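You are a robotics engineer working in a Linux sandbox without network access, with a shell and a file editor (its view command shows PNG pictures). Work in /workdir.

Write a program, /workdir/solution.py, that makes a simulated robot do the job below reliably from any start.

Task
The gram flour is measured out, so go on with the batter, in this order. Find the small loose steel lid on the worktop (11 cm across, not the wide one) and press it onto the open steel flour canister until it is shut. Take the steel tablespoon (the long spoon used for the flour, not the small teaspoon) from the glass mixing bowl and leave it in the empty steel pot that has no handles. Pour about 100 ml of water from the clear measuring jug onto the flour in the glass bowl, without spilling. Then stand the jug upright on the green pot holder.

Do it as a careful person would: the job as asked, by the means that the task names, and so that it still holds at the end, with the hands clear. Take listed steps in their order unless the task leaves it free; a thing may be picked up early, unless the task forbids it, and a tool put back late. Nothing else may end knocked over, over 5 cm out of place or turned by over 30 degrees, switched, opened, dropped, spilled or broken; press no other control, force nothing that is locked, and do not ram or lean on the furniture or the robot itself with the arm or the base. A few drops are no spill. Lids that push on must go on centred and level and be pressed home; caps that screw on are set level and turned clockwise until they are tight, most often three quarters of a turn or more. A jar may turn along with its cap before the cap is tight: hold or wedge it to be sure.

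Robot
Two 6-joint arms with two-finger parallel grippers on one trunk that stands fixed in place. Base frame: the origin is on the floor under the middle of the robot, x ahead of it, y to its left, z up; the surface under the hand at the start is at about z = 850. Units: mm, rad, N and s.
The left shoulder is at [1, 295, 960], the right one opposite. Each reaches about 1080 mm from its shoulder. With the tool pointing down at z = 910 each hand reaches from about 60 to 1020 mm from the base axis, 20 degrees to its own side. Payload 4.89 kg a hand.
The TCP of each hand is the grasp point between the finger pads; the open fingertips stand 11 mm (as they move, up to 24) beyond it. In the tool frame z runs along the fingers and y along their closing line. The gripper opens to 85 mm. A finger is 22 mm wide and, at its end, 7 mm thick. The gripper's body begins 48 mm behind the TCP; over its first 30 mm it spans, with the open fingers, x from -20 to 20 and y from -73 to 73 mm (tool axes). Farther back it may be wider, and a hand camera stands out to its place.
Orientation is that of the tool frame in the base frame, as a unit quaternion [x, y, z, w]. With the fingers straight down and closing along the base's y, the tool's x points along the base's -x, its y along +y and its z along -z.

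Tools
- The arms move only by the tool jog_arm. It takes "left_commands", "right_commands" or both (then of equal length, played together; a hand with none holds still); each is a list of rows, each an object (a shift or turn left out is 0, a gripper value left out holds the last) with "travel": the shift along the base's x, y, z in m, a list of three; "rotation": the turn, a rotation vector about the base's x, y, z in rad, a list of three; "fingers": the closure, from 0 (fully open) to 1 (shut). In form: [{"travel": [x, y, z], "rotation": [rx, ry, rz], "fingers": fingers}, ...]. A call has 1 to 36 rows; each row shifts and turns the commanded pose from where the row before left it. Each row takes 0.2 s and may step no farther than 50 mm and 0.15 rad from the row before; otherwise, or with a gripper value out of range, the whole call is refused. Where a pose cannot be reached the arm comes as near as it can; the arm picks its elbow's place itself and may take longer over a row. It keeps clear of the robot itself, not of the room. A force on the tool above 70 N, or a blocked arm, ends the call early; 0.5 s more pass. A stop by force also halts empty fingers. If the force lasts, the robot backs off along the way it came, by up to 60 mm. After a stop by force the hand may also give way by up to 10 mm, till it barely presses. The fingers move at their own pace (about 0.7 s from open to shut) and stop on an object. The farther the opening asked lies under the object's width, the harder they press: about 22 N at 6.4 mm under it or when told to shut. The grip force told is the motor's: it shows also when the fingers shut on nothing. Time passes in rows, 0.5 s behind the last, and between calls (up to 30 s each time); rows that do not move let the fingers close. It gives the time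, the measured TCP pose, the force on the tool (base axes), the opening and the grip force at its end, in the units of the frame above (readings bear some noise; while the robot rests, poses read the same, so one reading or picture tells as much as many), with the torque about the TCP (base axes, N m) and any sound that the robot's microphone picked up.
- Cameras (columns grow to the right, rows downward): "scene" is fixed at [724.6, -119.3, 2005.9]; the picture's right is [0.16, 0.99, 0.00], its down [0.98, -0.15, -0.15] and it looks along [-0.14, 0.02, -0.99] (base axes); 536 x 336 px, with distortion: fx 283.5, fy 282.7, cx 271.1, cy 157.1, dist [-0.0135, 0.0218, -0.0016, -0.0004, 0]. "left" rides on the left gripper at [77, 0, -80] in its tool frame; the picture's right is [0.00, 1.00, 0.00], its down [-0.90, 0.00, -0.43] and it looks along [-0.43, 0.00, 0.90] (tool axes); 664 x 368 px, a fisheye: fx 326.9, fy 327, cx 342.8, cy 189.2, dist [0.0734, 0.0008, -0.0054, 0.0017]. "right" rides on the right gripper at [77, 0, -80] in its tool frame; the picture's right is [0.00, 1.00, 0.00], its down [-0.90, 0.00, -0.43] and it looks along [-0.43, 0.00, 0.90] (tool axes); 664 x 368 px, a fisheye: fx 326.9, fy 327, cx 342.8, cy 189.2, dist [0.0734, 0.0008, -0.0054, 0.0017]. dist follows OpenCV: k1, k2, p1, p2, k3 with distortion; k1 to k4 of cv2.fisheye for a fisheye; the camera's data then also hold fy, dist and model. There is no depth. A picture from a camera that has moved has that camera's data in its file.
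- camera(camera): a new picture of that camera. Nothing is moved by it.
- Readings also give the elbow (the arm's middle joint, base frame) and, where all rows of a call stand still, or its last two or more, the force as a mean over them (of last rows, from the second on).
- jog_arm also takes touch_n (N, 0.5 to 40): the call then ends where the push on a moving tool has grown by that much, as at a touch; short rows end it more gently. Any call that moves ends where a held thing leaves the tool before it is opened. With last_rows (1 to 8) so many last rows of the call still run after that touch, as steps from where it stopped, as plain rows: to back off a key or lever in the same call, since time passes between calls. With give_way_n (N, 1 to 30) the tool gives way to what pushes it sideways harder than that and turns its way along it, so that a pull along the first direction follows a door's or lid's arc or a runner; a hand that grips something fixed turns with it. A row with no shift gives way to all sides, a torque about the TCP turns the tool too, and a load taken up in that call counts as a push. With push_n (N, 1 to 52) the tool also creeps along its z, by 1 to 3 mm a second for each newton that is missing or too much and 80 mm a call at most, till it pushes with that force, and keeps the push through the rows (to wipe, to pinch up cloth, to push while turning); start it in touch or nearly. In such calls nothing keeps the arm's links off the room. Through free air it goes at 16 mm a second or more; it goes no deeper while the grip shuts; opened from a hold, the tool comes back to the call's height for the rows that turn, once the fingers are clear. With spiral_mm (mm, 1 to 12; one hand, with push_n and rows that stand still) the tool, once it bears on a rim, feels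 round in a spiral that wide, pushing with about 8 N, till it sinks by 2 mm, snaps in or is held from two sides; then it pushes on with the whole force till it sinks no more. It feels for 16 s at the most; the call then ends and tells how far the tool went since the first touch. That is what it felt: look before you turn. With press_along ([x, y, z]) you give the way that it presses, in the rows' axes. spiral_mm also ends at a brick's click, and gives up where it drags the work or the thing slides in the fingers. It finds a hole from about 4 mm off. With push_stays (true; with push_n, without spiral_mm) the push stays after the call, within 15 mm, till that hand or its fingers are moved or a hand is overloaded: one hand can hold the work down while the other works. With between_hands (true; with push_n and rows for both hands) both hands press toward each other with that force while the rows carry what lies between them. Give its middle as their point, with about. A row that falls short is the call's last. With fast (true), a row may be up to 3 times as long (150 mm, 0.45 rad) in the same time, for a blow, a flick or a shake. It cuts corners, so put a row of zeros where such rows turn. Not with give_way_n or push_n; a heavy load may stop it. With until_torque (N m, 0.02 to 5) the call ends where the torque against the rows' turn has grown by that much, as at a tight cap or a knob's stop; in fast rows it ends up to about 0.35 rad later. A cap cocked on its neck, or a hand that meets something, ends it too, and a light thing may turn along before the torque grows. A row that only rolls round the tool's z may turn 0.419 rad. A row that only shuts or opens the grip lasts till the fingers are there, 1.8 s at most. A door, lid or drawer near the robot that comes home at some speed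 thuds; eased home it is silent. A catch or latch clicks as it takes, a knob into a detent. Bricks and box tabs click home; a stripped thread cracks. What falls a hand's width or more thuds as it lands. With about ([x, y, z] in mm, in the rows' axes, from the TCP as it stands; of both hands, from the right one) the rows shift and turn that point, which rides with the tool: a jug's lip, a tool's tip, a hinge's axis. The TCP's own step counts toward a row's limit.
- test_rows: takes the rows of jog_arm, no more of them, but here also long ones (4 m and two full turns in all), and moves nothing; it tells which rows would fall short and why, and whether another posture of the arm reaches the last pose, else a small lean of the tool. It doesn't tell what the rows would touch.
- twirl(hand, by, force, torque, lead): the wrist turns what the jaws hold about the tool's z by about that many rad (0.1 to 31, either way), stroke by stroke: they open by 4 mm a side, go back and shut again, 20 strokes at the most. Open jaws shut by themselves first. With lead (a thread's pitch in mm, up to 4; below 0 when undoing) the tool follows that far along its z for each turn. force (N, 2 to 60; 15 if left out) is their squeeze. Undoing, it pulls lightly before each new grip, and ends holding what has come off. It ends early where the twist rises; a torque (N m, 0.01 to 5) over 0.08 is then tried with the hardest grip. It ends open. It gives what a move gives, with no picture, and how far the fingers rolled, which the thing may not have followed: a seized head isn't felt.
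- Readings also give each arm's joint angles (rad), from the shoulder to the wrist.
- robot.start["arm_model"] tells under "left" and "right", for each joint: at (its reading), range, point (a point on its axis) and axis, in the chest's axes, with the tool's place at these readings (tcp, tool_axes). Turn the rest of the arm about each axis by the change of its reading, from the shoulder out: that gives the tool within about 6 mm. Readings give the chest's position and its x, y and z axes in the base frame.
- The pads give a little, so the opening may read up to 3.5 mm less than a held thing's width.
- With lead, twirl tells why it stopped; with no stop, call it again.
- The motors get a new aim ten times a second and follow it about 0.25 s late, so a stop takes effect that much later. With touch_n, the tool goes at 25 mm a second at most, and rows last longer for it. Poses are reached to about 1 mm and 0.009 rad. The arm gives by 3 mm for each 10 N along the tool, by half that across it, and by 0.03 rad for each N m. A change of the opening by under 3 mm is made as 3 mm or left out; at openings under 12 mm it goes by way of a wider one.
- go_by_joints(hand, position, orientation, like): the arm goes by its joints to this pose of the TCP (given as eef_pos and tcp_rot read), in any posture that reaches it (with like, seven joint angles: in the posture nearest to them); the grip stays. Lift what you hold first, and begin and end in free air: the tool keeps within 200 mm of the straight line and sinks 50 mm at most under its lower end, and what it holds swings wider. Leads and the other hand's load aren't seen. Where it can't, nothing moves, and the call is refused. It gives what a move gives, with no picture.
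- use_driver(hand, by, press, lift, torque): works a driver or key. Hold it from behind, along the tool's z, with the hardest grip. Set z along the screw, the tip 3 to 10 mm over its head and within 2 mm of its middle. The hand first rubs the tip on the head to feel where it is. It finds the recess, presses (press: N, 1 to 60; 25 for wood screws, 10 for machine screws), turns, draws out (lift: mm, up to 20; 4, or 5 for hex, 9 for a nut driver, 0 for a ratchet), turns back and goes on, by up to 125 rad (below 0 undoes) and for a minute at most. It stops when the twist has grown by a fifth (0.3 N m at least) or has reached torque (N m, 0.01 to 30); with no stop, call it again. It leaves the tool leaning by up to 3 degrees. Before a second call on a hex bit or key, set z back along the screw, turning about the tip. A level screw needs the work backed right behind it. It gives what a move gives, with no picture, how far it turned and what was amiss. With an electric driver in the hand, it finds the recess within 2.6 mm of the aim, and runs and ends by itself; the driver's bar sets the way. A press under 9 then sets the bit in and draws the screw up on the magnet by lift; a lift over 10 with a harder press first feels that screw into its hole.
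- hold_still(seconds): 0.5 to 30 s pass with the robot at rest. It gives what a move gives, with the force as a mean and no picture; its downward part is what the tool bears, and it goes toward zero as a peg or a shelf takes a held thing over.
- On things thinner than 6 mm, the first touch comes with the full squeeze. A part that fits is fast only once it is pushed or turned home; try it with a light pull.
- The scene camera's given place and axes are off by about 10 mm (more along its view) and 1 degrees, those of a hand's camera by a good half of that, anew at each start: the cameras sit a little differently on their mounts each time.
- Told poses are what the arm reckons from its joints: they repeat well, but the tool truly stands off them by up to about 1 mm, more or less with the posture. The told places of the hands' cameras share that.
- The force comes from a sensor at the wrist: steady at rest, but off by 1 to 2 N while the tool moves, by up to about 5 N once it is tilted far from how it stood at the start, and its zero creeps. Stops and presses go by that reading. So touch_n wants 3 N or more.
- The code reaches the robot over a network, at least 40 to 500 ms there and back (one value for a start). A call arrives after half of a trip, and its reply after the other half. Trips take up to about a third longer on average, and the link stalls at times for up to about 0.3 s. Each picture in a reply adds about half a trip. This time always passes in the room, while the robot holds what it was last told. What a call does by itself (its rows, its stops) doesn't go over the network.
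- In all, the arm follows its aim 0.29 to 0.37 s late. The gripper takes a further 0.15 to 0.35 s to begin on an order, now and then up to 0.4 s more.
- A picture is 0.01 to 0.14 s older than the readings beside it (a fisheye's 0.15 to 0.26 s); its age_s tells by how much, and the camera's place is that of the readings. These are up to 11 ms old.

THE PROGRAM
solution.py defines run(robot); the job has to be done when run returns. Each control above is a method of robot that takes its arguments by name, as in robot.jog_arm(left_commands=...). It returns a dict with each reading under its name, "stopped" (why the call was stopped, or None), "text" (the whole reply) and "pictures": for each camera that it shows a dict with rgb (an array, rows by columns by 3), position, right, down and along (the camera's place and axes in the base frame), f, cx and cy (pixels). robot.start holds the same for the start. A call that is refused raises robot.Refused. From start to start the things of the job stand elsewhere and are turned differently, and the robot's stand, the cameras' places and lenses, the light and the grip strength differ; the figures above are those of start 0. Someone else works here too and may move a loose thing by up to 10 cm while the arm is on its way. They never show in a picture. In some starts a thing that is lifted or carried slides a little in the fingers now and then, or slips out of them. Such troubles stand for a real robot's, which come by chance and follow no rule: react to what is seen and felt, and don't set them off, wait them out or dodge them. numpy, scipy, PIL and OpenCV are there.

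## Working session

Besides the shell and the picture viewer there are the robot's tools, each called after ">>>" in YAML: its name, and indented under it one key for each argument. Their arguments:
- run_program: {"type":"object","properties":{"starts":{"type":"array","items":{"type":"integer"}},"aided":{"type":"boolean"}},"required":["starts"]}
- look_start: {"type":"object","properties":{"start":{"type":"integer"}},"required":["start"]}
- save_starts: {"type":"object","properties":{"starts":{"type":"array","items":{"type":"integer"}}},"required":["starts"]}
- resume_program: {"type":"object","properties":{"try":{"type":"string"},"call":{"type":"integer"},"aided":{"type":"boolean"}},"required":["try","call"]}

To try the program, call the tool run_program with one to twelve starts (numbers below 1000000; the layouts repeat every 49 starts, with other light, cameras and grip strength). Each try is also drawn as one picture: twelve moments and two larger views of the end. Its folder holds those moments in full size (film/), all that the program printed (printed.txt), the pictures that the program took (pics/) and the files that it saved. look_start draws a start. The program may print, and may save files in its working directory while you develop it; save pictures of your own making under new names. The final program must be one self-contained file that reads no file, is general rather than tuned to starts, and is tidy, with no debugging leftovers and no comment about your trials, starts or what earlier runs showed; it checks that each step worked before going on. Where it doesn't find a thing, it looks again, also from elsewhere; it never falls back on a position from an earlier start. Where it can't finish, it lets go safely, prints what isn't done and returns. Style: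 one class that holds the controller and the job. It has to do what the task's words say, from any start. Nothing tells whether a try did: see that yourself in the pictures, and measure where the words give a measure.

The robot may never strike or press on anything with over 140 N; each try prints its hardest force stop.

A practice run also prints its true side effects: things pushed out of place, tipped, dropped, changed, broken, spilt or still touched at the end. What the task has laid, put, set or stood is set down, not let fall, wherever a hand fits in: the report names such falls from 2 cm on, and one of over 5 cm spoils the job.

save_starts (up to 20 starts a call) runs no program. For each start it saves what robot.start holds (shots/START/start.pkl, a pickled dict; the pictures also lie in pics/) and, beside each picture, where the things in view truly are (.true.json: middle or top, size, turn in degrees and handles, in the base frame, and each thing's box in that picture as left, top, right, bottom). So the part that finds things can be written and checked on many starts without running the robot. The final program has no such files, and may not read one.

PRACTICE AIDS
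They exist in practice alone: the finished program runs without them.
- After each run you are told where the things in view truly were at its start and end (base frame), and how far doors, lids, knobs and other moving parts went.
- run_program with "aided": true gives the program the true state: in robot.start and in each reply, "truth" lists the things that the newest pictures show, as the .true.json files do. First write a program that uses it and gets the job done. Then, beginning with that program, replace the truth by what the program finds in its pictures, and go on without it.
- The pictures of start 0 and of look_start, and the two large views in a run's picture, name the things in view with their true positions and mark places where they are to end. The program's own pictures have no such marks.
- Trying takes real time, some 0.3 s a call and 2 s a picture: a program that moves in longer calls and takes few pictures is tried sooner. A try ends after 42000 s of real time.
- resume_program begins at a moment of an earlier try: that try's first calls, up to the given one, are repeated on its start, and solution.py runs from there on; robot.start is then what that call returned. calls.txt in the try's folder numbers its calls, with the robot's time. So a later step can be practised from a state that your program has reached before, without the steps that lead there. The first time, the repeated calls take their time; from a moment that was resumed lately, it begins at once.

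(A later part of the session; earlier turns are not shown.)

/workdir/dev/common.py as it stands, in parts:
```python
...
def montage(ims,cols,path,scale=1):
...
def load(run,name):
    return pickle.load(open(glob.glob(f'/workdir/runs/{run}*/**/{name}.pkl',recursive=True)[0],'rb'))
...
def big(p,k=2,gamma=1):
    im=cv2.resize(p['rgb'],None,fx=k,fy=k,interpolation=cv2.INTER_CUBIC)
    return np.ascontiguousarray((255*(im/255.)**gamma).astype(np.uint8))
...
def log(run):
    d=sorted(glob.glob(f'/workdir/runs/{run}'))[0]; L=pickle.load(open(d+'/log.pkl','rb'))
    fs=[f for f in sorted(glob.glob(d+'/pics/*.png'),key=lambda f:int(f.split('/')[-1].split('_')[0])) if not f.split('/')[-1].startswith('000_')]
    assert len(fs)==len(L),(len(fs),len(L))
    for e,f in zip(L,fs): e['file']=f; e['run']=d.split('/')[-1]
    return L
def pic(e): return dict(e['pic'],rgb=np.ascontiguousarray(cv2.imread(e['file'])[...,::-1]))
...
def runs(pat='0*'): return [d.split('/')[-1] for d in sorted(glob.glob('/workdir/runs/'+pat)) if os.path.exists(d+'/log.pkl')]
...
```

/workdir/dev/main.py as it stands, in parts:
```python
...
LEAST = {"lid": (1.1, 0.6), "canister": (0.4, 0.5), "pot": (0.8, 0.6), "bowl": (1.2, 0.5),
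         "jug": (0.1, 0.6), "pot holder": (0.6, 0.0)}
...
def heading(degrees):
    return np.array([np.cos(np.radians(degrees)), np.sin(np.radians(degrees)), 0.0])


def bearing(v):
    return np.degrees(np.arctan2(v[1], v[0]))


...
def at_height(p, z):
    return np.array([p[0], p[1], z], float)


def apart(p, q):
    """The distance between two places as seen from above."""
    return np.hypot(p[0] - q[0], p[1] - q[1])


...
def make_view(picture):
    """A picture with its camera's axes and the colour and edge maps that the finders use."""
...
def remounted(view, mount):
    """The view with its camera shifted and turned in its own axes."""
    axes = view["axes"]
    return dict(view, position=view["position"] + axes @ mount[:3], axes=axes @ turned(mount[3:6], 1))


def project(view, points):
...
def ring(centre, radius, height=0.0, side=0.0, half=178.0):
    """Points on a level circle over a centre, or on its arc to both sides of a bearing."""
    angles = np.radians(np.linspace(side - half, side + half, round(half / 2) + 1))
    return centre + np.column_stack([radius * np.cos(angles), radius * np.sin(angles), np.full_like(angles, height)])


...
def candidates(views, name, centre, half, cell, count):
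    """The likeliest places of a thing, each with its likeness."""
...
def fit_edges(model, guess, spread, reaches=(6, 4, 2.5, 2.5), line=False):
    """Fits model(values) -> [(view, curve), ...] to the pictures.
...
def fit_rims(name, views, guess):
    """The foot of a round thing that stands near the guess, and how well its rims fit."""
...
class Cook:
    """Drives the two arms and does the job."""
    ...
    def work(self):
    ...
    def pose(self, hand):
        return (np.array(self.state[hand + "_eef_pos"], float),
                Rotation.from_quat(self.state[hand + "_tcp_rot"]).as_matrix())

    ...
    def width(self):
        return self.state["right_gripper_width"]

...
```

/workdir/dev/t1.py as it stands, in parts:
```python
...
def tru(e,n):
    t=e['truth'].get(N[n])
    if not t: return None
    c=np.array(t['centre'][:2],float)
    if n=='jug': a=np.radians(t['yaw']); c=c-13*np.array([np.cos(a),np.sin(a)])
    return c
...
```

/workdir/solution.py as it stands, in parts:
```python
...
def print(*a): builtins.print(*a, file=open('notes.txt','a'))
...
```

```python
        return (10 * min(20, leeway("right", [backed(poses[0], 40)] + poses) - 10) + 5 * min(25, room)
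                + bulk[:, 1].min() - 0.3 * bulk[:, 0].max() - 0.2 * abs(turn))

    grips = [rim_pinch(side * angle, 0, sign, 115) for angle in (65, 90, 115, 140) for side in (-1, 1) for sign in (-1, 1)]
    return max(((grip, turn) for grip in grips for turn in turns), key=merit)


class Cook:
    """Drives the two arms and does the job."""

    def __init__(self, robot):
        self.robot = robot
        self.state = dict(robot.start)
        self.aim = {hand: self.pose(hand) for hand in HANDS}
        self.mount = {camera: np.zeros(6) for camera in HANDS + ("scene",)}
        self.scene = None
        self.at = {}  # where each thing was last seen
        self.spout = 0.0
        # The lid between the hands: each hand's side, the lid's middle and tilt, and the trim of each hand's aim.
        self.sides, self.lid, self.trim, self.rest_force = {}, None, {}, 0.0

    def work(self):
        steps = [(self.close_canister, "press the lid onto the canister"),
                 (self.move_spoon, "leave the tablespoon in the pot"),
                 (self.pour_water, "pour 100 ml of water onto the flour"),
                 (self.stand_jug, "stand the jug on the pot holder")]
        for done, (step, _) in enumerate(steps):
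            try:
                step()
            except (RuntimeError, self.robot.Refused) as trouble:
                print(f"Stopped: {trouble}. Not done: {'; '.join(task for _, task in steps[done:])}.")
                self.let_go()
                break
        self.park(*HANDS)

    # Readings and motion

    def pose(self, hand):
        return (np.array(self.state[hand + "_eef_pos"], float),
                Rotation.from_quat(self.state[hand + "_tcp_rot"]).as_matrix())

    def force(self, hand):
        return np.array(self.state[hand + "_force"], float)

    def width(self):
        return self.state["right_gripper_width"]

    def holds(self):
        """Whether something is pinched in the right hand."""
        return 1.5 < self.width() < 25 and self.state["right_grip_force"] > 5

    def play(self, paths, fingers=None, **options):
        """Runs the hands through these poses, one to a row. Gives the reason if they were stopped."""
        for first in range(0, max(map(len, paths.values())), 36):
            commands = {}
            for hand, path in paths.items():
                rows = commands[hand + "_commands"] = []
                for p, R in path[first:first + 36]:
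                    p0, R0 = self.aim[hand]
                    rows.append({"travel": ((p - p0) / 1000).tolist(), "rotation": rotvec(R @ R0.T).tolist()})
                    self.aim[hand] = (p, R)
                if fingers is not None:
                    rows[0]["fingers"] = fingers
            self.state.update(self.robot.jog_arm(**commands, **options))
            for hand in paths:
                gap = np.linalg.norm(self.pose(hand)[0] - self.aim[hand][0])
                if self.state["stopped"] or gap > 4 + 0.6 * np.linalg.norm(self.force(hand)):
                    self.aim[hand] = self.pose(hand)
            if self.state["stopped"]:
                return self.state["stopped"]
        return None

    def move(self, goals, step=35.0, turn=0.1, ease=False, rest=0, **options):
        """Moves the hands straight to these poses, by so many mm and rad a row."""
        legs = {hand: (*self.aim[hand], p - self.aim[hand][0], rotvec(R @ self.aim[hand][1].T))
                for hand, (p, R) in goals.items()}
        count = max(max(np.linalg.norm(d) / step, np.linalg.norm(w) / turn) for _, _, d, w in legs.values())
        return self.play({hand: [(p + u * d, Rotation.from_rotvec(u * w).as_matrix() @ R)
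                                 for u in shares(count, ease, rest)] for hand, (p, R, d, w) in legs.items()}, **options)

    def shift(self, hand, by, **options):
        return self.move({hand: (self.aim[hand][0] + by, self.aim[hand][1])}, **options)

    def settle(self, goals):
        """Moves to these poses in free air and takes out what the arms are off by."""
        self.move(goals, step=25, rest=1)
        self.aim.update({hand: self.pose(hand) for hand in goals})
        self.move(goals, rest=1)

    def travel(self, goals, fingers=None):
        """Takes the hands to these poses, high over the things on the worktop."""
        count = 1
        for hand, goal in goals.items():
            path = [self.aim[hand]] + sweep(hand, self.aim[hand], goal, 20)
            turn = max(np.linalg.norm(rotvec(b[1] @ a[1].T)) for a, b in zip(path, path[1:]))
            count = max(count, 20 * turn / 0.13, np.linalg.norm(goal[0] - path[0][0]) / 45)
        stop = self.play({hand: sweep(hand, self.aim[hand], goal, count) + [goal] * 2
                          for hand, goal in goals.items()}, fingers)
        self.aim.update({hand: self.pose(hand) for hand in goals})
        return stop

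    def grip(self, hand, fingers):
        self.play({hand: [self.aim[hand]] * 3}, fingers)

    def withdraw(self, *hands):
        """Draws the hands back along their fingers till they are over everything on the worktop."""
        self.aim.update({hand: self.pose(hand) for hand in hands})
        goals = {hand: backed(self.aim[hand], np.clip(TOP + 230 - self.aim[hand][0][2], 0, 230)) for hand in hands}
        for _ in range(3):
            if not self.move(goals, step=15):
                return

    def park(self, *hands, aside=380.0):
        if min(self.pose(hand)[0][2] for hand in hands) < TOP + 190:
            self.withdraw(*hands)
        self.travel({hand: (np.array([410.0, aside if hand == "left" else -aside, TOP + 470]), leaning(180, 0))
                     for hand in hands}, 0.0)

    def carry(self, goal, **pace):
        """Takes what the right hand holds to a pose. False if it was lost or met something."""
        for _ in range(3):
            stop = self.move({"right": goal}, ease=True, **pace)
            if not stop or "left the tool" not in stop or not self.holds():
                return not stop and self.holds()
        return False

    def set_down(self, depth, fingers):
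        """Lowers what the right hand holds till it touches, opens the hand and draws it back."""
        if self.holds():
            self.shift("right", -depth * Z, step=3, touch_n=4)
        self.grip("right", fingers)
        self.withdraw("right")

    def let_go(self):
        """Puts down whatever is still held."""
        if self.lid is not None:
            self.put_lid_back()
        elif self.holds():
            self.set_down(self.pose("right")[0][2] - TOP - 25, 0.5)

    # Looking

    def view(self, camera):
        self.state.update(self.robot.camera(camera=camera))
        return remounted(make_view(self.state["pictures"][camera]), self.mount[camera])

    def look(self, hand, target, distance, side=0.0, slant=GAZE):
        """A view of the target, from a side counted from that of the hand's shoulder."""
        pose = viewpoint(hand, target, distance, side, slant)
        if pose is not None:
            self.travel({hand: pose}, 0.0)
        return self.view(hand)

    def survey(self, aside=230.0):
        self.park(*HANDS, aside=aside)
        self.scene = self.view("scene")
        self.park(*HANDS)

    def watch(self, name, hand, guess, side=0.0):
        """Looks for a thing near a guess till it is seen twice in one place. Gives that place or None."""
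        for looks in range(5):
            distance = 300 if name in ("lid", "canister", "pot") else 340
            view = self.look(hand, guess + 0.7 * HEIGHT[name] * Z, distance, side, 25 if guess[0] > 650 else GAZE)
            place = spot(name, [view], guess)
            if place is None or (looks and apart(place, guess) < 5):
                return place
            guess = place
        return None

    def find(self, name, hand):
        """Finds a thing where it was last seen, or else where the scene camera suggests."""
        for attempt, (aside, side) in enumerate(((230, 0), (230, -40), (480, 40))):
            if attempt or self.scene is None:
                self.survey(aside)
            guesses = [self.at[name]] if name in self.at else []
            guesses += [place for _, place in candidates([self.scene], name, (680, 30), 480, 3.0, 3)]
            for guess in guesses:
                place = self.watch(name, hand, guess, side)
                if place is not None:
                    self.at[name] = place
                    return place
        raise RuntimeError(f"the {name} was not found")

    def calibrate(self, hand):
        """Learns how the hand's camera sits by looking at the canister's rim from several sides."""
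        for attempt in range(3):
            canister = self.find("canister", hand)
            views = [self.look(hand, canister + HEIGHT["canister"] * Z, distance + 15 * attempt, side, slant)
                     for distance, side, slant in ((300, 0, 15), (180, -90, 27), (170, 0, 32), (180, 90, 27))]
            mount = fit_mount(views, canister)
            if mount is not None:
                self.mount[hand] = mount
                return
        raise RuntimeError(f"the {hand} camera could not be calibrated")

    # The lid. It is wider than a gripper opens, so each hand's two fingertips bear on one side of it.

    def close_canister(self):
        self.calibrate("right")
        self.park("right")
        self.calibrate("left")
        for _ in range(5):
            if self.take_lid() and self.seat_lid():
                self.press_lid()
                return
            self.put_lid_back()
            self.park("right")
        raise RuntimeError("the lid could not be set on the canister")

    def lid_hands(self, centre, tilt=0.0, standoff=0.0):
        """Both hands' poses on a lid whose edge at the right hand is raised by tilt."""
        Q = turned(np.cross(heading(self.sides["right"]), Z), tilt)
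        return {hand: (centre + Q @ ((LID_GRIP[0] + standoff) * heading(side) + LID_GRIP[1] * Z), Q @ leaning(side, 10))
                for hand, side in self.sides.items()}

    def steer_lid(self, course):
        """Runs the held lid through these places and tilts. False if the hands were stopped."""
        poses = [self.lid_hands(*place) for place in course]
        stop = self.play({hand: [(pose[hand][0] + self.trim[hand], pose[hand][1]) for pose in poses] for hand in HANDS})
        self.lid = course[-1]
        if stop:
            off = np.mean([self.pose(hand)[0] - poses[-1][hand][0] for hand in HANDS], axis=0)
            self.lid = (self.lid[0] + off, self.lid[1])
        return not stop

    def carry_lid(self, centre, tilt=0.0, step=1.0, rest=0):
        """Takes the lid straight there, going on after a stop only if it is still in the hands."""
        for _ in range(3):
            start, tilted = self.lid
            count = max(np.linalg.norm(centre - start), 1.2 * abs(tilt - tilted)) / step
            if self.steer_lid([(start + u * (centre - start), tilted + u * (tilt - tilted))
                               for u in shares(count, rest=rest)]):
                return True
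            if self.held_lid([self.view(hand) for hand in HANDS]) is None:
                break
        return False

    def squeeze_lid(self, newtons):
        for _ in range(4):
            lack = newtons - self.force("left") @ heading(self.sides["left"]) + self.rest_force
            if abs(lack) < 1.5:
                break
            for hand, side in self.sides.items():
                self.trim[hand] -= heading(side) * np.clip(lack / 4, -1.5, 1.5)
            if not self.steer_lid([self.lid] * 3):
                break

    def true_up_lid(self):
        """Takes out what the arms give under the squeeze, without changing it."""
        axis = heading(self.sides["right"])
        off = {hand: pose[0] - self.pose(hand)[0] for hand, pose in self.lid_hands(*self.lid).items()}
        for hand in HANDS:
            self.trim[hand] += off[hand] - axis * ((off[hand] - off["left"]) @ axis)
        return self.steer_lid([self.lid] * 4)

    def held_lid(self, views):
        """Where the lid is seen to be, if it sits between the fingers as it should; else None."""
        centre, tilt = self.lid[0], self.lid[1] * np.cross(heading(self.sides["right"]), Z)
        seen = fit_lid(views, centre, tilt)
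        if seen is None or np.linalg.norm(seen[0] - centre) > 4.5 or np.linalg.norm(seen[1] - tilt) > 2.8:
            return None
        return seen[0]

    def take_lid(self):
        canister, lid = self.find("canister", "left"), self.find("lid", "left")
        side = plan_lid_grip(lid, canister)
        self.sides, axis = {"right": side, "left": side + 180}, heading(side)
        self.travel(self.lid_hands(lid + 260 * Z, standoff=25), 0.33)
        self.settle(self.lid_hands(lid + 135 * Z, standoff=8))
        lid = spot("lid", [self.view(hand) for hand in HANDS], lid, 30)
        if lid is None or apart(lid, self.at["lid"]) > 5:
            return False
        if self.move(self.lid_hands(lid + 30 * Z, standoff=8), step=5, rest=1, touch_n=6):
            return False
        self.settle(self.lid_hands(lid + 30 * Z, standoff=8))
        seen = fit_lid([self.view(hand) for hand in HANDS], lid)
        if seen is None or np.linalg.norm(seen[0] - lid) > 5:
            return False
        lid = at_height(seen[0], TOP)
        if self.move(self.lid_hands(lid, standoff=8), step=4, touch_n=6):
            return False
        self.shift("left", 10 * axis, step=2.5, rest=2)
        self.rest_force = self.force("left") @ -axis
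        self.lid = (at_height(self.pose("left")[0], TOP) + LID_GRIP[0] * axis, 0.0)
        self.move({"right": self.lid_hands(self.lid[0], standoff=1.5)["right"]}, step=2, rest=1)
        self.trim = {hand: self.aim[hand][0] - pose[0] for hand, pose in self.lid_hands(*self.lid).items()}
        self.squeeze_lid(6)
        if not self.carry_lid(self.lid[0] + 8 * Z, step=2, rest=1):
            return False
        self.squeeze_lid(12)
        self.true_up_lid()
        return self.held_lid([self.view(hand) for hand in HANDS]) is not None

    def aim_lid(self):
        """Holds the lid over the canister, where both are in view. Gives the aim that centres it on the rim."""
        for _ in range(4):
            if not self.carry_lid(self.at["canister"] + (HEIGHT["canister"] + 100) * Z, step=15, rest=3):
                return None
            views = [self.view(hand) for hand in HANDS]
            lid, before = self.held_lid(views), self.at["canister"]
            rim, quality = fit_edges(
                lambda x: [(view, ring(at_height(x, TOP), RIMS["canister"][0], HEIGHT["canister"], side, 124))
                           for view, side in zip(views, (self.sides[hand] for hand in HANDS))],
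                before[:2], (5, 5), line=True)
            canister = at_height(rim, TOP) if quality > 0.5 else spot("canister", views, before)
            if lid is None or canister is None:
                return None
            self.at["canister"] = canister
            if quality > 0.5 and apart(canister, before) < 4:
                return at_height(canister - lid + self.lid[0], TOP + HEIGHT["canister"])
        return None

    def seat_lid(self):
        """Hooks the lid's low edge over the rim, levels it with a slight wiggle and lets go once it is down."""
        axis, tilt = heading(self.sides["right"]), 4.5
        across, drop = np.cross(Z, axis), 52 * np.tan(np.radians(tilt)) + 1
        if not self.carry_lid(at_height(self.lid[0], TOP + HEIGHT["canister"] + 20), step=15):
            return False
        for _ in range(3):
            rim = self.aim_lid()
            if rim is None:
                return False
            levelling = [(rim + axis * (2.5 + u) - Z * drop * u + across * 1.5 * np.sin(4 * np.pi * u),
                          tilt * max(0, 1 - 1.2 * u)) for u in shares(20, rest=3)]
            if (self.carry_lid(rim - 4 * axis + 15 * Z, step=12) and self.carry_lid(rim - 4 * axis + 8 * Z, tilt, 2, 3)
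                    and self.true_up_lid() and self.carry_lid(rim - 4 * axis, tilt)
                    and self.carry_lid(rim + 2.5 * axis, tilt, 0.8, 3) and self.steer_lid(levelling)):
                self.carry_lid(rim + 3 * axis - 9 * Z, rest=3)
            seen = fit_lid([self.view(hand) for hand in HANDS], rim - 8 * Z)
            if seen is not None and seen[0][2] < rim[2] - 5 and np.linalg.norm(seen[1]) < 2.5:
                self.at["lid"] = at_height(seen[0], TOP)
                self.release_lid()
                return True
            if not self.carry_lid(self.lid[0] + 20 * Z, step=2):
                break
        return False

    def release_lid(self):
        goals = {hand: (self.pose(hand)[0] + 10 * heading(side), leaning(side, 10)) for hand, side in self.sides.items()}
        self.lid = None
        for _ in range(3):
            if not self.move(goals, step=3):
                break
        self.withdraw(*HANDS)

    def put_lid_back(self):
        """Sets the lid down where it was taken from, if it is still in the hands, and draws them back."""
        if self.lid is None:
            self.withdraw(*HANDS)
            return
        seen = fit_lid([self.view(hand) for hand in HANDS], self.lid[0])
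        if seen is not None and seen[0][2] > TOP + 3:
            sunk = self.lid[0][2] - seen[0][2]
            if apart(self.lid[0], self.at["lid"]) > 15:
                high = TOP + HEIGHT["canister"] + 25
                self.carry_lid(at_height(self.lid[0], max(self.lid[0][2], high)), step=10)
                self.carry_lid(at_height(self.at["lid"], high), step=12)
            self.carry_lid(at_height(self.lid[0], TOP + max(sunk, 0) + 1), step=8, rest=1)
        self.release_lid()

    def press_lid(self):
        """Presses the lid's middle with closed fingers till it snaps home or is felt to have sunk."""
        self.park("right")
        over = (self.at["lid"] + (HEIGHT["canister"] + 42) * Z, leaning(self.sides["left"], 0))
        self.move({"left": raised(over, 60)}, fingers=1.0)

        def feel():
            self.settle({"left": over})
            touched = self.shift("left", -22 * Z, step=3, touch_n=4)
            return self.pose("left")[0][2] if touched else None

        loose = now = feel()
        for newtons in (48, 52, 52):
            if now is None:
                break
            self.play({"left": [self.aim["left"]] * 12}, push_n=newtons)
            snapped = "snap" in self.state["text"]
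            self.aim["left"] = self.pose("left")
            self.shift("left", 35 * Z, step=8, rest=1)
            now = feel()
            if now is not None and now < TOP + HEIGHT["canister"] + 30 and (snapped or now < loose - 0.7):
                self.park("left")
                return
        raise RuntimeError("the lid did not go home")

    # The spoon

    def move_spoon(self):
        self.find("pot holder", "right")
        self.find("pot", "right")
        for _ in range(5):
            grip = self.take_spoon()
            if grip is not None and self.lay_spoon(*grip):
                return
            self.let_go()
            self.withdraw("right")
        raise RuntimeError("the tablespoon could not be moved")

    def take_spoon(self):
        """Pinches the end of the handle by its edges and lifts it out. Gives the tool's lean, or None."""
        bowl = self.find("bowl", "right")
        views = [self.view("right")] + [self.look("right", bowl + 90 * Z, 270, side, 28) for side in (-45, 45)]
        handle = spot_handle(views, "bowl", bowl)
        if handle is None:
            return None

        def grasp(lean):
            along = heading(handle[3]) * np.cos(np.radians(handle[4])) + Z * np.sin(np.radians(handle[4]))
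            return backed((handle[:3] - 17 * along, leaning(handle[3], lean)), -3)

        def lifted(lean):
            p, R = grasp(lean)
            return [(p + out * heading(handle[3]) + up * Z, R) for out, up in ((12, 15), (45, 90), (130, 180))]

        lean = next((lean for lean in range(0, 30, 3)
                     if leeway("right", [backed(grasp(lean), 90), grasp(lean)] + lifted(lean)) > 5), 30)
        self.travel({"right": backed(grasp(lean), 90)}, 0.45)
        self.settle({"right": backed(grasp(lean), 90)})
        view = self.view("right")
        seen, quality = fit_handle([view], handle)
        if quality < 0.4 or apart(seen, handle) > 5:
            return None
        handle = fit_handle(views + [view], handle)[0]
        self.move({"right": backed(grasp(lean), 40)}, step=12)
        if self.move({"right": grasp(lean)}, step=5, touch_n=5):
            return None
        self.grip("right", 1.0)
        if self.holds() and all(self.carry(pose, step=step) for pose, step in zip(lifted(lean), (5, 15, 25))):
            return (lean,)
        return None

    def lay_spoon(self, lean):
        """Stands the spoon's bowl in the pot with the handle over the rim, and checks that it stays there."""
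        for _ in range(4):
            pot = self.at["pot"]

            def merit(side):
                room = min(apart(pot + 110 * heading(side), self.at[name]) for name in ("canister", "pot holder"))
                return min(room, 150) - 0.1 * abs(wrapped(side - homeward("right", pot)))

            side = max(range(-180, 180, 10), key=merit)
            over = (pot + 97 * heading(side) + 280 * Z, leaning(side, lean - 10))
            self.travel({"right": over})
            self.settle({"right": over})
            seen = spot("pot", [self.view("right")], pot)
            if seen is not None and apart(seen, pot) < 4:
                break
            if seen is None:
                self.park_with_spoon()
                seen = self.watch("pot", "left", pot)
                self.park("left")
            self.at["pot"] = pot if seen is None else seen
        else:
            return False
        if not self.carry(raised(over, -115), step=20):
            return False
        self.set_down(80, 0.5)
        pot = self.find("pot", "right")
        views = [self.look("right", pot + 80 * Z, 260, wrapped(side - homeward("right", pot)) + turn, 25)
                 for turn in (-35, 35)]
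        return spot_handle(views, "pot", pot) is not None

    def park_with_spoon(self):
        self.travel({"right": (np.array([500.0, -330.0, TOP + 350]), self.aim["right"][1])})

    # The jug

    def locate_jug(self):
        """Finds the standing jug and the way that its spout points. Gives the water in it in ml, or None."""
        for attempt in range(3):
            foot = self.find("jug", "right")
            views = [self.view("right")]
            views += [self.look("right", foot + 70 * Z, 300, side - 12 * attempt, 42) for side in (10, -55)]
            foot, way, quality = fit_jug(views, foot, spout_way(views, foot))
            if quality > 0.55:
                self.at["jug"], self.spout = at_height(foot, TOP), wrapped(way)
                return water_in_jug(views[1:], self.at["jug"], way)
        raise RuntimeError("the jug was not seen clearly")

    def take_jug(self, grip):
        """Pinches the jug's wall. False if the jug is no longer there or the pinch is empty."""
        pose = holding(grip, self.at["jug"], self.spout)
        self.travel({"right": backed(pose, 130)}, 0.56)
        self.settle({"right": backed(pose, 75)})
        foot, way, quality = fit_jug([self.view("right")], self.at["jug"], self.spout)
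        if quality > 0.3 and apart(foot, self.at["jug"]) < 5 and not self.move({"right": pose}, step=6, touch_n=5):
            self.grip("right", 1.0)
            if self.holds():
                return True
            self.grip("right", 0.56)
        self.withdraw("right")
        return False

    def shift_jug(self, goal, turns, lift, onto=None):
        """Carries the jug upright to a place on the worktop, or onto the named thing, and stands it there."""
        foot, way = self.at["jug"], self.spout
        others = [(self.at[name], RIMS[name][-1]) for name in ("bowl", "pot")]
        grip, turn = plan_jug_carry(foot, way, goal, turns, others)
        if not self.take_jug(grip):
            return
        course = [raised(holding(grip, *jug_course(foot, way, goal, turn, u)), lift)
                  for u in shares(max(abs(turn) / 4.5, apart(foot, goal) / 16), True, 2)]
        if self.carry(raised(holding(grip, foot, way), lift), step=10) and not self.play({"right": course}):
            if onto is not None:
                seen = spot(onto, [self.view("right")], goal)
                if seen is not None and apart(seen, goal) > 25:
                    goal = seen
            self.carry(raised(holding(grip, goal, way + turn), min(lift, 50)), step=12)
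            self.at["jug"] = goal
        self.set_down(self.pose("right")[0][2] - TOP - grip[0][2] + 8, 0.56)

    def pour_water(self):
        """Pours in goes, and between them stands the jug down and reads its level."""
        full, extra = None, 0.0
        asked = None
        for _ in range(9):
            bowl = self.find("bowl", "right")
            water = self.locate_jug()
            if water is None:
                continue
            full = water if full is None else full
            if asked is not None:
                extra, asked = extra + np.clip(water - asked, 0, 40), None
            if full - water > POUR_ML - 14:
                print(f"Poured about {full - water:.0f} ml.")
                return
            stand = bowl + [-150, -190, 0]
            turn = wrapped(POUR_WAY - self.spout)
            if abs(turn) > 12 or apart(self.at["jug"], stand) > 25:
                self.shift_jug(stand, (turn, turn - np.copysign(360, turn)), 28)
            elif self.pour(bowl, tilt_that_keeps(full - POUR_ML - extra)):
                asked = full - POUR_ML
        raise RuntimeError("the water could not be measured out")

    def pour(self, bowl, tilt):
        """Tips the jug so far over the bowl and stands it back. False if it was stood back untipped."""
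        grip = rim_pinch(-153, 28, 1, 124)
        if not self.take_jug(grip):
            return False
        firm = self.width()
        lifted = raised(holding(grip, self.at["jug"], self.spout), 110)
        near = (tipping(grip, bowl, 28)[0] - 60 * X + 25 * Z, tipping(grip, bowl, 28)[1])
        way = [lifted, near, tipping(grip, bowl, 38)]
        reached = 0
        while reached < len(way) and self.carry(way[reached], step=16, turn=0.07, rest=1):
            reached += 1
        ready = reached == len(way) and self.width() > firm - 1.2
        if ready:
            self.view("right")
            self.play({"right": [tipping(grip, bowl, 38 + u * (tilt - 38)) for u in shares(2 * (tilt - 38), rest=15)]})
        if self.holds():
            for pose in way[:reached][::-1] + [raised(lifted, -65)]:
                self.carry(pose, step=16, turn=0.07)
        self.set_down(55, 0.62)
        return ready

    def stand_jug(self):
        for _ in range(4):
            holder = self.find("pot holder", "right")
            self.locate_jug()
            if apart(self.at["jug"], holder) < 30:
                return
            self.shift_jug(holder, range(-90, 91, 30), 115, "pot holder")
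        raise RuntimeError("the jug could not be stood on the pot holder")


def run(robot):
    Cook(robot).work()
```

```text
New file created successfully at /workdir/dev/main.py
```

```bash
cd /workdir/dev; cat > tail.py <<'E'


# ---- dev logging ----
import builtins, pickle, sys, traceback, time
np.set_printoptions(precision=1, suppress=True, linewidth=200)
LOG, TRUTH, CUR = [], {}, {}
NAMES = {'lid': 'gram flour canister lid', 'canister': 'gram flour canister', 'pot': 'small steel pot', 'bowl': 'glass mixing bowl', 'spoon': 'steel tablespoon', 'jug': 'measuring jug', 'pot holder': 'pot holder'}
def note(*a): builtins.print('%5.0f' % CUR['c'].state['time_s'], *a, file=open('notes.txt', 'a'))
def short(v):
    if isinstance(v, (tuple, list)): return '(' + ' '.join(short(x) for x in v) + ')'
    if isinstance(v, np.ndarray): return str(v) if v.ndim == 1 else 'M'
    if isinstance(v, dict): return 'V'
    if isinstance(v, (float, np.floating)): return '%.2f' % v
    return str(v)[:30]
def true(n):
    t = TRUTH.get(NAMES[n]); return '' if not t else 'T%s y%d t%d' % ([int(x) for x in t['centre']], t['yaw'], t['tilt'])
class Spy:
    def __init__(s, r): s.r = r; s.start = r.start; s.Refused = r.Refused
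    def see(s, reply):
        t = reply.get('truth') or []
        for t in (t['things'] if isinstance(t, dict) else t):
            o = TRUTH.get(t['name']); TRUTH[t['name']] = t
            if o and t['name'] not in ('soup spoon', NAMES['lid'], NAMES['spoon'], NAMES['jug']) and np.linalg.norm(np.array(o['centre']) - t['centre']) > 3: note('MOVED', t['name'], o['centre'], t['centre'])
        who = '/'.join(f.name for f in traceback.extract_stack()[:-2] if f.name in TOPS)
        if reply.get('stopped'): note('STOP' if 'as much as' not in reply['stopped'] else 'touch', who, reply['stopped'][:62] if 'as much as' not in reply['stopped'] else '', 'z %.1f %.1f' % (reply['left_eef_pos'][2], reply['right_eef_pos'][2]), 'w%.1f' % reply['right_gripper_width'])
        x = [l for l in reply['text'].split('\n') if not l.startswith(('left', 'right', 'chest', 'time', 'stopped', 'taken', 'truth')) and l]
        if x: note('TEXT', who, str(x)[:200])
        return reply
    def jog_arm(s, **k): return s.see(s.r.jog_arm(**k))
    def camera(s, **k): return s.see(s.r.camera(**k))
    def __getattr__(s, n): return getattr(s.r, n)
TOPS = {n for n in dir(Cook) if n not in ('work', 'play', 'move', 'shift', 'view', 'close_canister', 'move_spoon', 'steer_lid') and not n.startswith('_')}
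_view = Cook.view
def view(self, camera):
    v = _view(self, camera); p = self.state['pictures'][camera]
    who = '/'.join(f.name for f in traceback.extract_stack()[:-1] if f.name in TOPS)
    LOG.append(dict(tag=who, cam=camera, mount=self.mount[camera], at=dict(self.at), spout=self.spout, sides=dict(self.sides), lid=self.lid, pic={k: x for k, x in p.items() if k != 'rgb'}, truth=dict(TRUTH), read={k: x for k, x in self.state.items() if k not in ('pictures', 'truth', 'arm_model', 'text')}))
    v['n'] = len(LOG) - 1
    return v
Cook.view = view
_play = Cook.play
def play(self, paths, *a, **k):
    r = _play(self, paths, *a, **k)
    for h in paths:
        gap = np.linalg.norm(self.pose(h)[0] - paths[h][-1][0])
        if not r and gap > 6 and 'push_n' not in k: note('SHORT', h, round(gap), '/'.join(f.name for f in traceback.extract_stack() if f.name in TOPS), paths[h][-1][0])
    return r
Cook.play = play
def spy(owner, name, thing=None, args=0):
    f = getattr(owner, name) if owner else globals()[name]
    def g(*a, **k):
        r = f(*a, **k); n = thing(a) if callable(thing) else thing
        note(' ' if not owner else '>', name, '#%d' % (len(LOG) - 1), short(a[bool(owner):bool(owner) + args]) if args else '', '=', short(r), true(n) if n else '', 'w%.1f' % CUR['c'].width() if owner and n in ('jug', 'spoon') else '')
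        return r
    setattr(owner, name, g) if owner else globals().__setitem__(name, g)
spy(None, 'spot', lambda a: a[0], 1); spy(None, 'fit_mount'); spy(None, 'fit_lid', 'lid'); spy(None, 'spot_handle', 'spoon'); spy(None, 'water_in_jug'); spy(None, 'plan_lid_grip'); spy(None, 'fit_jug', 'jug')
for n, t, k in (('take_lid', 'lid', 0), ('seat_lid', 'lid', 0), ('press_lid', 'lid', 0), ('take_spoon', 'spoon', 0), ('lay_spoon', 'spoon', 0), ('take_jug', 'jug', 0), ('shift_jug', 'jug', 1), ('pour', 'jug', 2), ('survey', None, 1)):
    if hasattr(Cook, n): spy(Cook, n, t, k)
def run(robot):
    c = CUR['c'] = Cook(Spy(robot))
    try: c.work()
    finally: pickle.dump(LOG, open('log.pkl', 'wb'))
E
cat > build.py <<'E'
import sys
s=open('/workdir/dev/main.py').read()
if 'final' not in sys.argv: s+=open('/workdir/dev/tail.py').read()
open('/workdir/solution.py','w').write(s); compile(s,'s','exec')
E
cat > u1.py <<'E'
from common import *
import main as m, time
from t1 import tru
M=pickle.load(open('mounts.pkl','rb'))
def V(e,r): return m.remounted(m.make_view(pic(e)),M[r,e['cam']]) if e['cam']!='scene' else m.make_view(pic(e))
NN=dict(lid='lid',pot='pot',can='canister',bowl='bowl',jug='jug',holder='pot holder')
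for n,tags in (('lid',['lid']),('lid',['lidhover']),('pot',['pot','potspoon']),('pot',['spoonover']),('can',['calib']),('can',['lidhigh']),('bowl',['bowl','bowlend']),('bowl',['tilt38']),('jug',['jug','jug2']),('jug',['jugend']),('holder',['holder']),('holder',['jugend']),('holder',['overholder'])):
    E=[];B=[]; t0=time.time()
    for r in runs('0[12]*'):
        for e in log(r):
            if e['tag'] not in tags or e['cam']=='scene' or tru(e,n) is None: continue
            c=m.at_height(tru(e,n),850); v=V(e,r); ok=False
            for k,(s,p) in enumerate(m.candidates([v],NN[n],c,140,1.25,3)):
                p,q=m.fit_rims(NN[n],[v],p) if NN[n] in m.RIMS else (p,1)
                if m.apart(p,c)<(20 if n!='holder' else 45) and not ok: E.append([s,q,m.apart(p,c),k]); ok=True
                elif m.apart(p,c)>20: B.append([s,q])
            if not ok: E.append([np.nan]*4)
    E=np.array(E);B=np.array(B); L=m.LEAST[NN[n]]
    print(n,tags,len(E),'miss',np.isnan(E[:,0]).sum(),'min s,q',np.nanmin(E[:,:2],0),'max err,rank',np.nanmax(E[:,2:],0),'bad max',B.max(0),'bad pass',((B[:,0]>=L[0])&(B[:,1]>=L[1])).sum(),'t%.1f'%((time.time()-t0)/len(E)))
E
python3 u1.py
```

```text
lid ['lid'] 15 miss 0 min s,q [1.8 0.4] max err,rank [3.4 0. ] bad max [0.7 0.2] bad pass 0 t0.2
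lid ['lidhover'] 30 miss 0 min s,q [1.6 0.5] max err,rank [3.7 0. ] bad max [0.9 0.3] bad pass 0 t0.2
pot ['pot', 'potspoon'] 30 miss 0 min s,q [1.8 0.9] max err,rank [2.3 0. ] bad max [0.8 0.3] bad pass 0 t0.2
pot ['spoonover'] 15 miss 0 min s,q [1.2 0.5] max err,rank [5.7 0. ] bad max [0.6 0.3] bad pass 0 t0.2
can ['calib'] 120 miss 0 min s,q [1.  0.5] max err,rank [2.7 0. ] bad max [0.8 0.5] bad pass 0 t0.2
can ['lidhigh'] 30 miss 0 min s,q [0.8 0.6] max err,rank [2.9 0. ] bad max [0.5 0.4] bad pass 0 t0.2
bowl ['bowl', 'bowlend'] 30 miss 0 min s,q [1.9 0.8] max err,rank [2.4 0. ] bad max [1.4 0.4] bad pass 0 t0.2
bowl ['tilt38'] 27 miss 3 min s,q [0.7 0.1] max err,rank [18.8  2. ] bad max [1.3 0.5] bad pass 0 t0.2
jug ['jug', 'jug2'] 75 miss 0 min s,q [0.4 0.6] max err,rank [5.3 0. ] bad max [0.4 0.4] bad pass 0 t0.2
jug ['jugend'] 15 miss 15 min s,q [nan nan] max err,rank [nan nan] bad max [0.3 0.4] bad pass 0 t0.2
holder ['holder'] 15 miss 0 min s,q [0.9 1. ] max err,rank [12.5  0. ] bad max [0.6 1. ] bad pass 0 t0.1
holder ['jugend'] 15 miss 0 min s,q [0.8 1. ] max err,rank [14.  0.] bad max [0.6 1. ] bad pass 0 t0.1
holder ['overholder'] 15 miss 0 min s,q [0.6 1. ] max err,rank [39.9  0. ] bad max [0.5 1. ] bad pass 0 t0.1/workdir/dev/u1.py:19: RuntimeWarning: All-NaN slice encountered
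  print(n,tags,len(E),'miss',np.isnan(E[:,0]).sum(),'min s,q',np.nanmin(E[:,:2],0),'max err,rank',np.nanmax(E[:,2:],0),'bad max',B.max(0),'bad pass',((B[:,0]>=L[0])&(B[:,1]>=L[1])).sum(),'t%.1f'%((time.time()-t0)/len(E)))
```

```bash
cd /workdir/dev; cat > u2.py <<'E'
from common import *
import main as m, time
from t1 import tru
M=pickle.load(open('mounts.pkl','rb'))
def V(e,r): return m.remounted(m.make_view(pic(e)),M[r,e['cam']])
D=[(V(e,r),m.at_height(tru(e,'lid'),850),e['tag']) for r in runs('0[12]*') for e in log(r) if e['tag'] in('lid','lidhover')]
for rims in ([(36.7,15.9,0,178),(55.3,15.3,0,178)],[(36.7,15.9,0,178),(55.3,15.3,180,80),(56,0,0,60)],[(36.7,15.9,0,178),(56,14,180,90),(56,0,0,70)],[(36.7,15.9,0,178)],[(36.7,15.9,0,178),(55.3,15.3,180,120)]):
    E=[]
    for v,c,tag in D:
        s,p=m.candidates([v],'lid',c,60,1.25,1)[0]; side=m.bearing(v['position']-p)
        x,q=m.fit_edges(lambda x:[(v,m.ring(m.at_height(x,850),r,h,side+f,half)) for r,h,f,half in rims],p[:2],(5,5))
        a=m.heading(side); d=m.at_height(x,850)-c; E.append([d@a,np.cross(a,d)[2],q,(p-c)@a])
    E=np.array(E); print(rims,E.mean(0),E.std(0),'minq %.2f'%E[:,2].min(),np.abs(E[:,:2]).max(0))
ims=[]
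for v,c,tag in D[:24:2]:
    im=big(v,2,.8); u,w=(project(dict(v,right=v['axes'][:,0],down=v['axes'][:,1],along=v['axes'][:,2]),c)*2).astype(int); ims.append(im[max(0,w-180):w+180,u-180:u+180])
montage(ims,4,'/workdir/viz/a.png',.8)
# jug on holder
for r in runs('0[12]*'):
    e=[e for e in log(r) if e['tag']=='jugend'][0]; v=V(e,r); v['position']=v['position']-12*m.Z; c=m.at_height(tru(e,'jug'),850)
    out=[]
    for s,p in m.candidates([v],'jug',c,60,1.25,2):
        p,q=m.fit_rims('jug',[v],p); out+=[s,q,m.apart(p,c)]
    print(np.round(out,2),end=' ')
E
python3 u2.py
```

```text
[(36.7, 15.9, 0, 178), (55.3, 15.3, 0, 178)] [-0.9  0.1  0.5  0.4] [1.2 1.6 0.1 1.4] minq 0.37 [3.2 3.6]
[(36.7, 15.9, 0, 178), (55.3, 15.3, 180, 80), (56, 0, 0, 60)] [0.1 0.1 0.5 0.4] [1.8 1.5 0.1 1.4] minq 0.36 [5.2 3. ]
[(36.7, 15.9, 0, 178), (56, 14, 180, 90), (56, 0, 0, 70)] [0.  0.1 0.5 0.4] [1.8 1.5 0.  1.4] minq 0.38 [4.9 2.8]
[(36.7, 15.9, 0, 178)] [-0.6  0.1  0.8  0.4] [1.3 1.5 0.1 1.4] minq 0.65 [3.1 3.2]
[(36.7, 15.9, 0, 178), (55.3, 15.3, 180, 120)] [0.  0.1 0.5 0.4] [1.6 1.6 0.1 1.4] minq 0.38 [5.1 3.2]
[-0.4  0.7  2.  -0.6  0.2 66.1] [-0.1  0.7  0.4 -0.4  0.2 85.5] [ 0.   0.7  2.2 -0.3  0.2 63.7] [-0.3  0.3 73.3 -0.3  0.7  3.4] [-0.3  0.7  3.4 -0.5  0.3 79.5] [-0.1  0.8  1.2 -0.3  0.2 64.7] [-0.1  0.7  4.7 -0.4  0.2 63.5] [-0.1  0.7  2.3 -0.2  0.2 60.4] [ 0.   0.7  4.4 -0.3  0.2 88.5] [-0.5  0.8  3.1 -0.5  0.2 64.4] [-0.1  0.8  4.1 -0.2  0.3 70.8] [-0.5  0.7  1.6 -0.5  0.2 85.9] [-0.3  0.3 87.2 -0.3  0.6  1.5] [-0.3  0.7  1.6 -0.3  0.2 81.4] [-0.3  0.7  0.5 -0.3  0.2 83.9] 
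```

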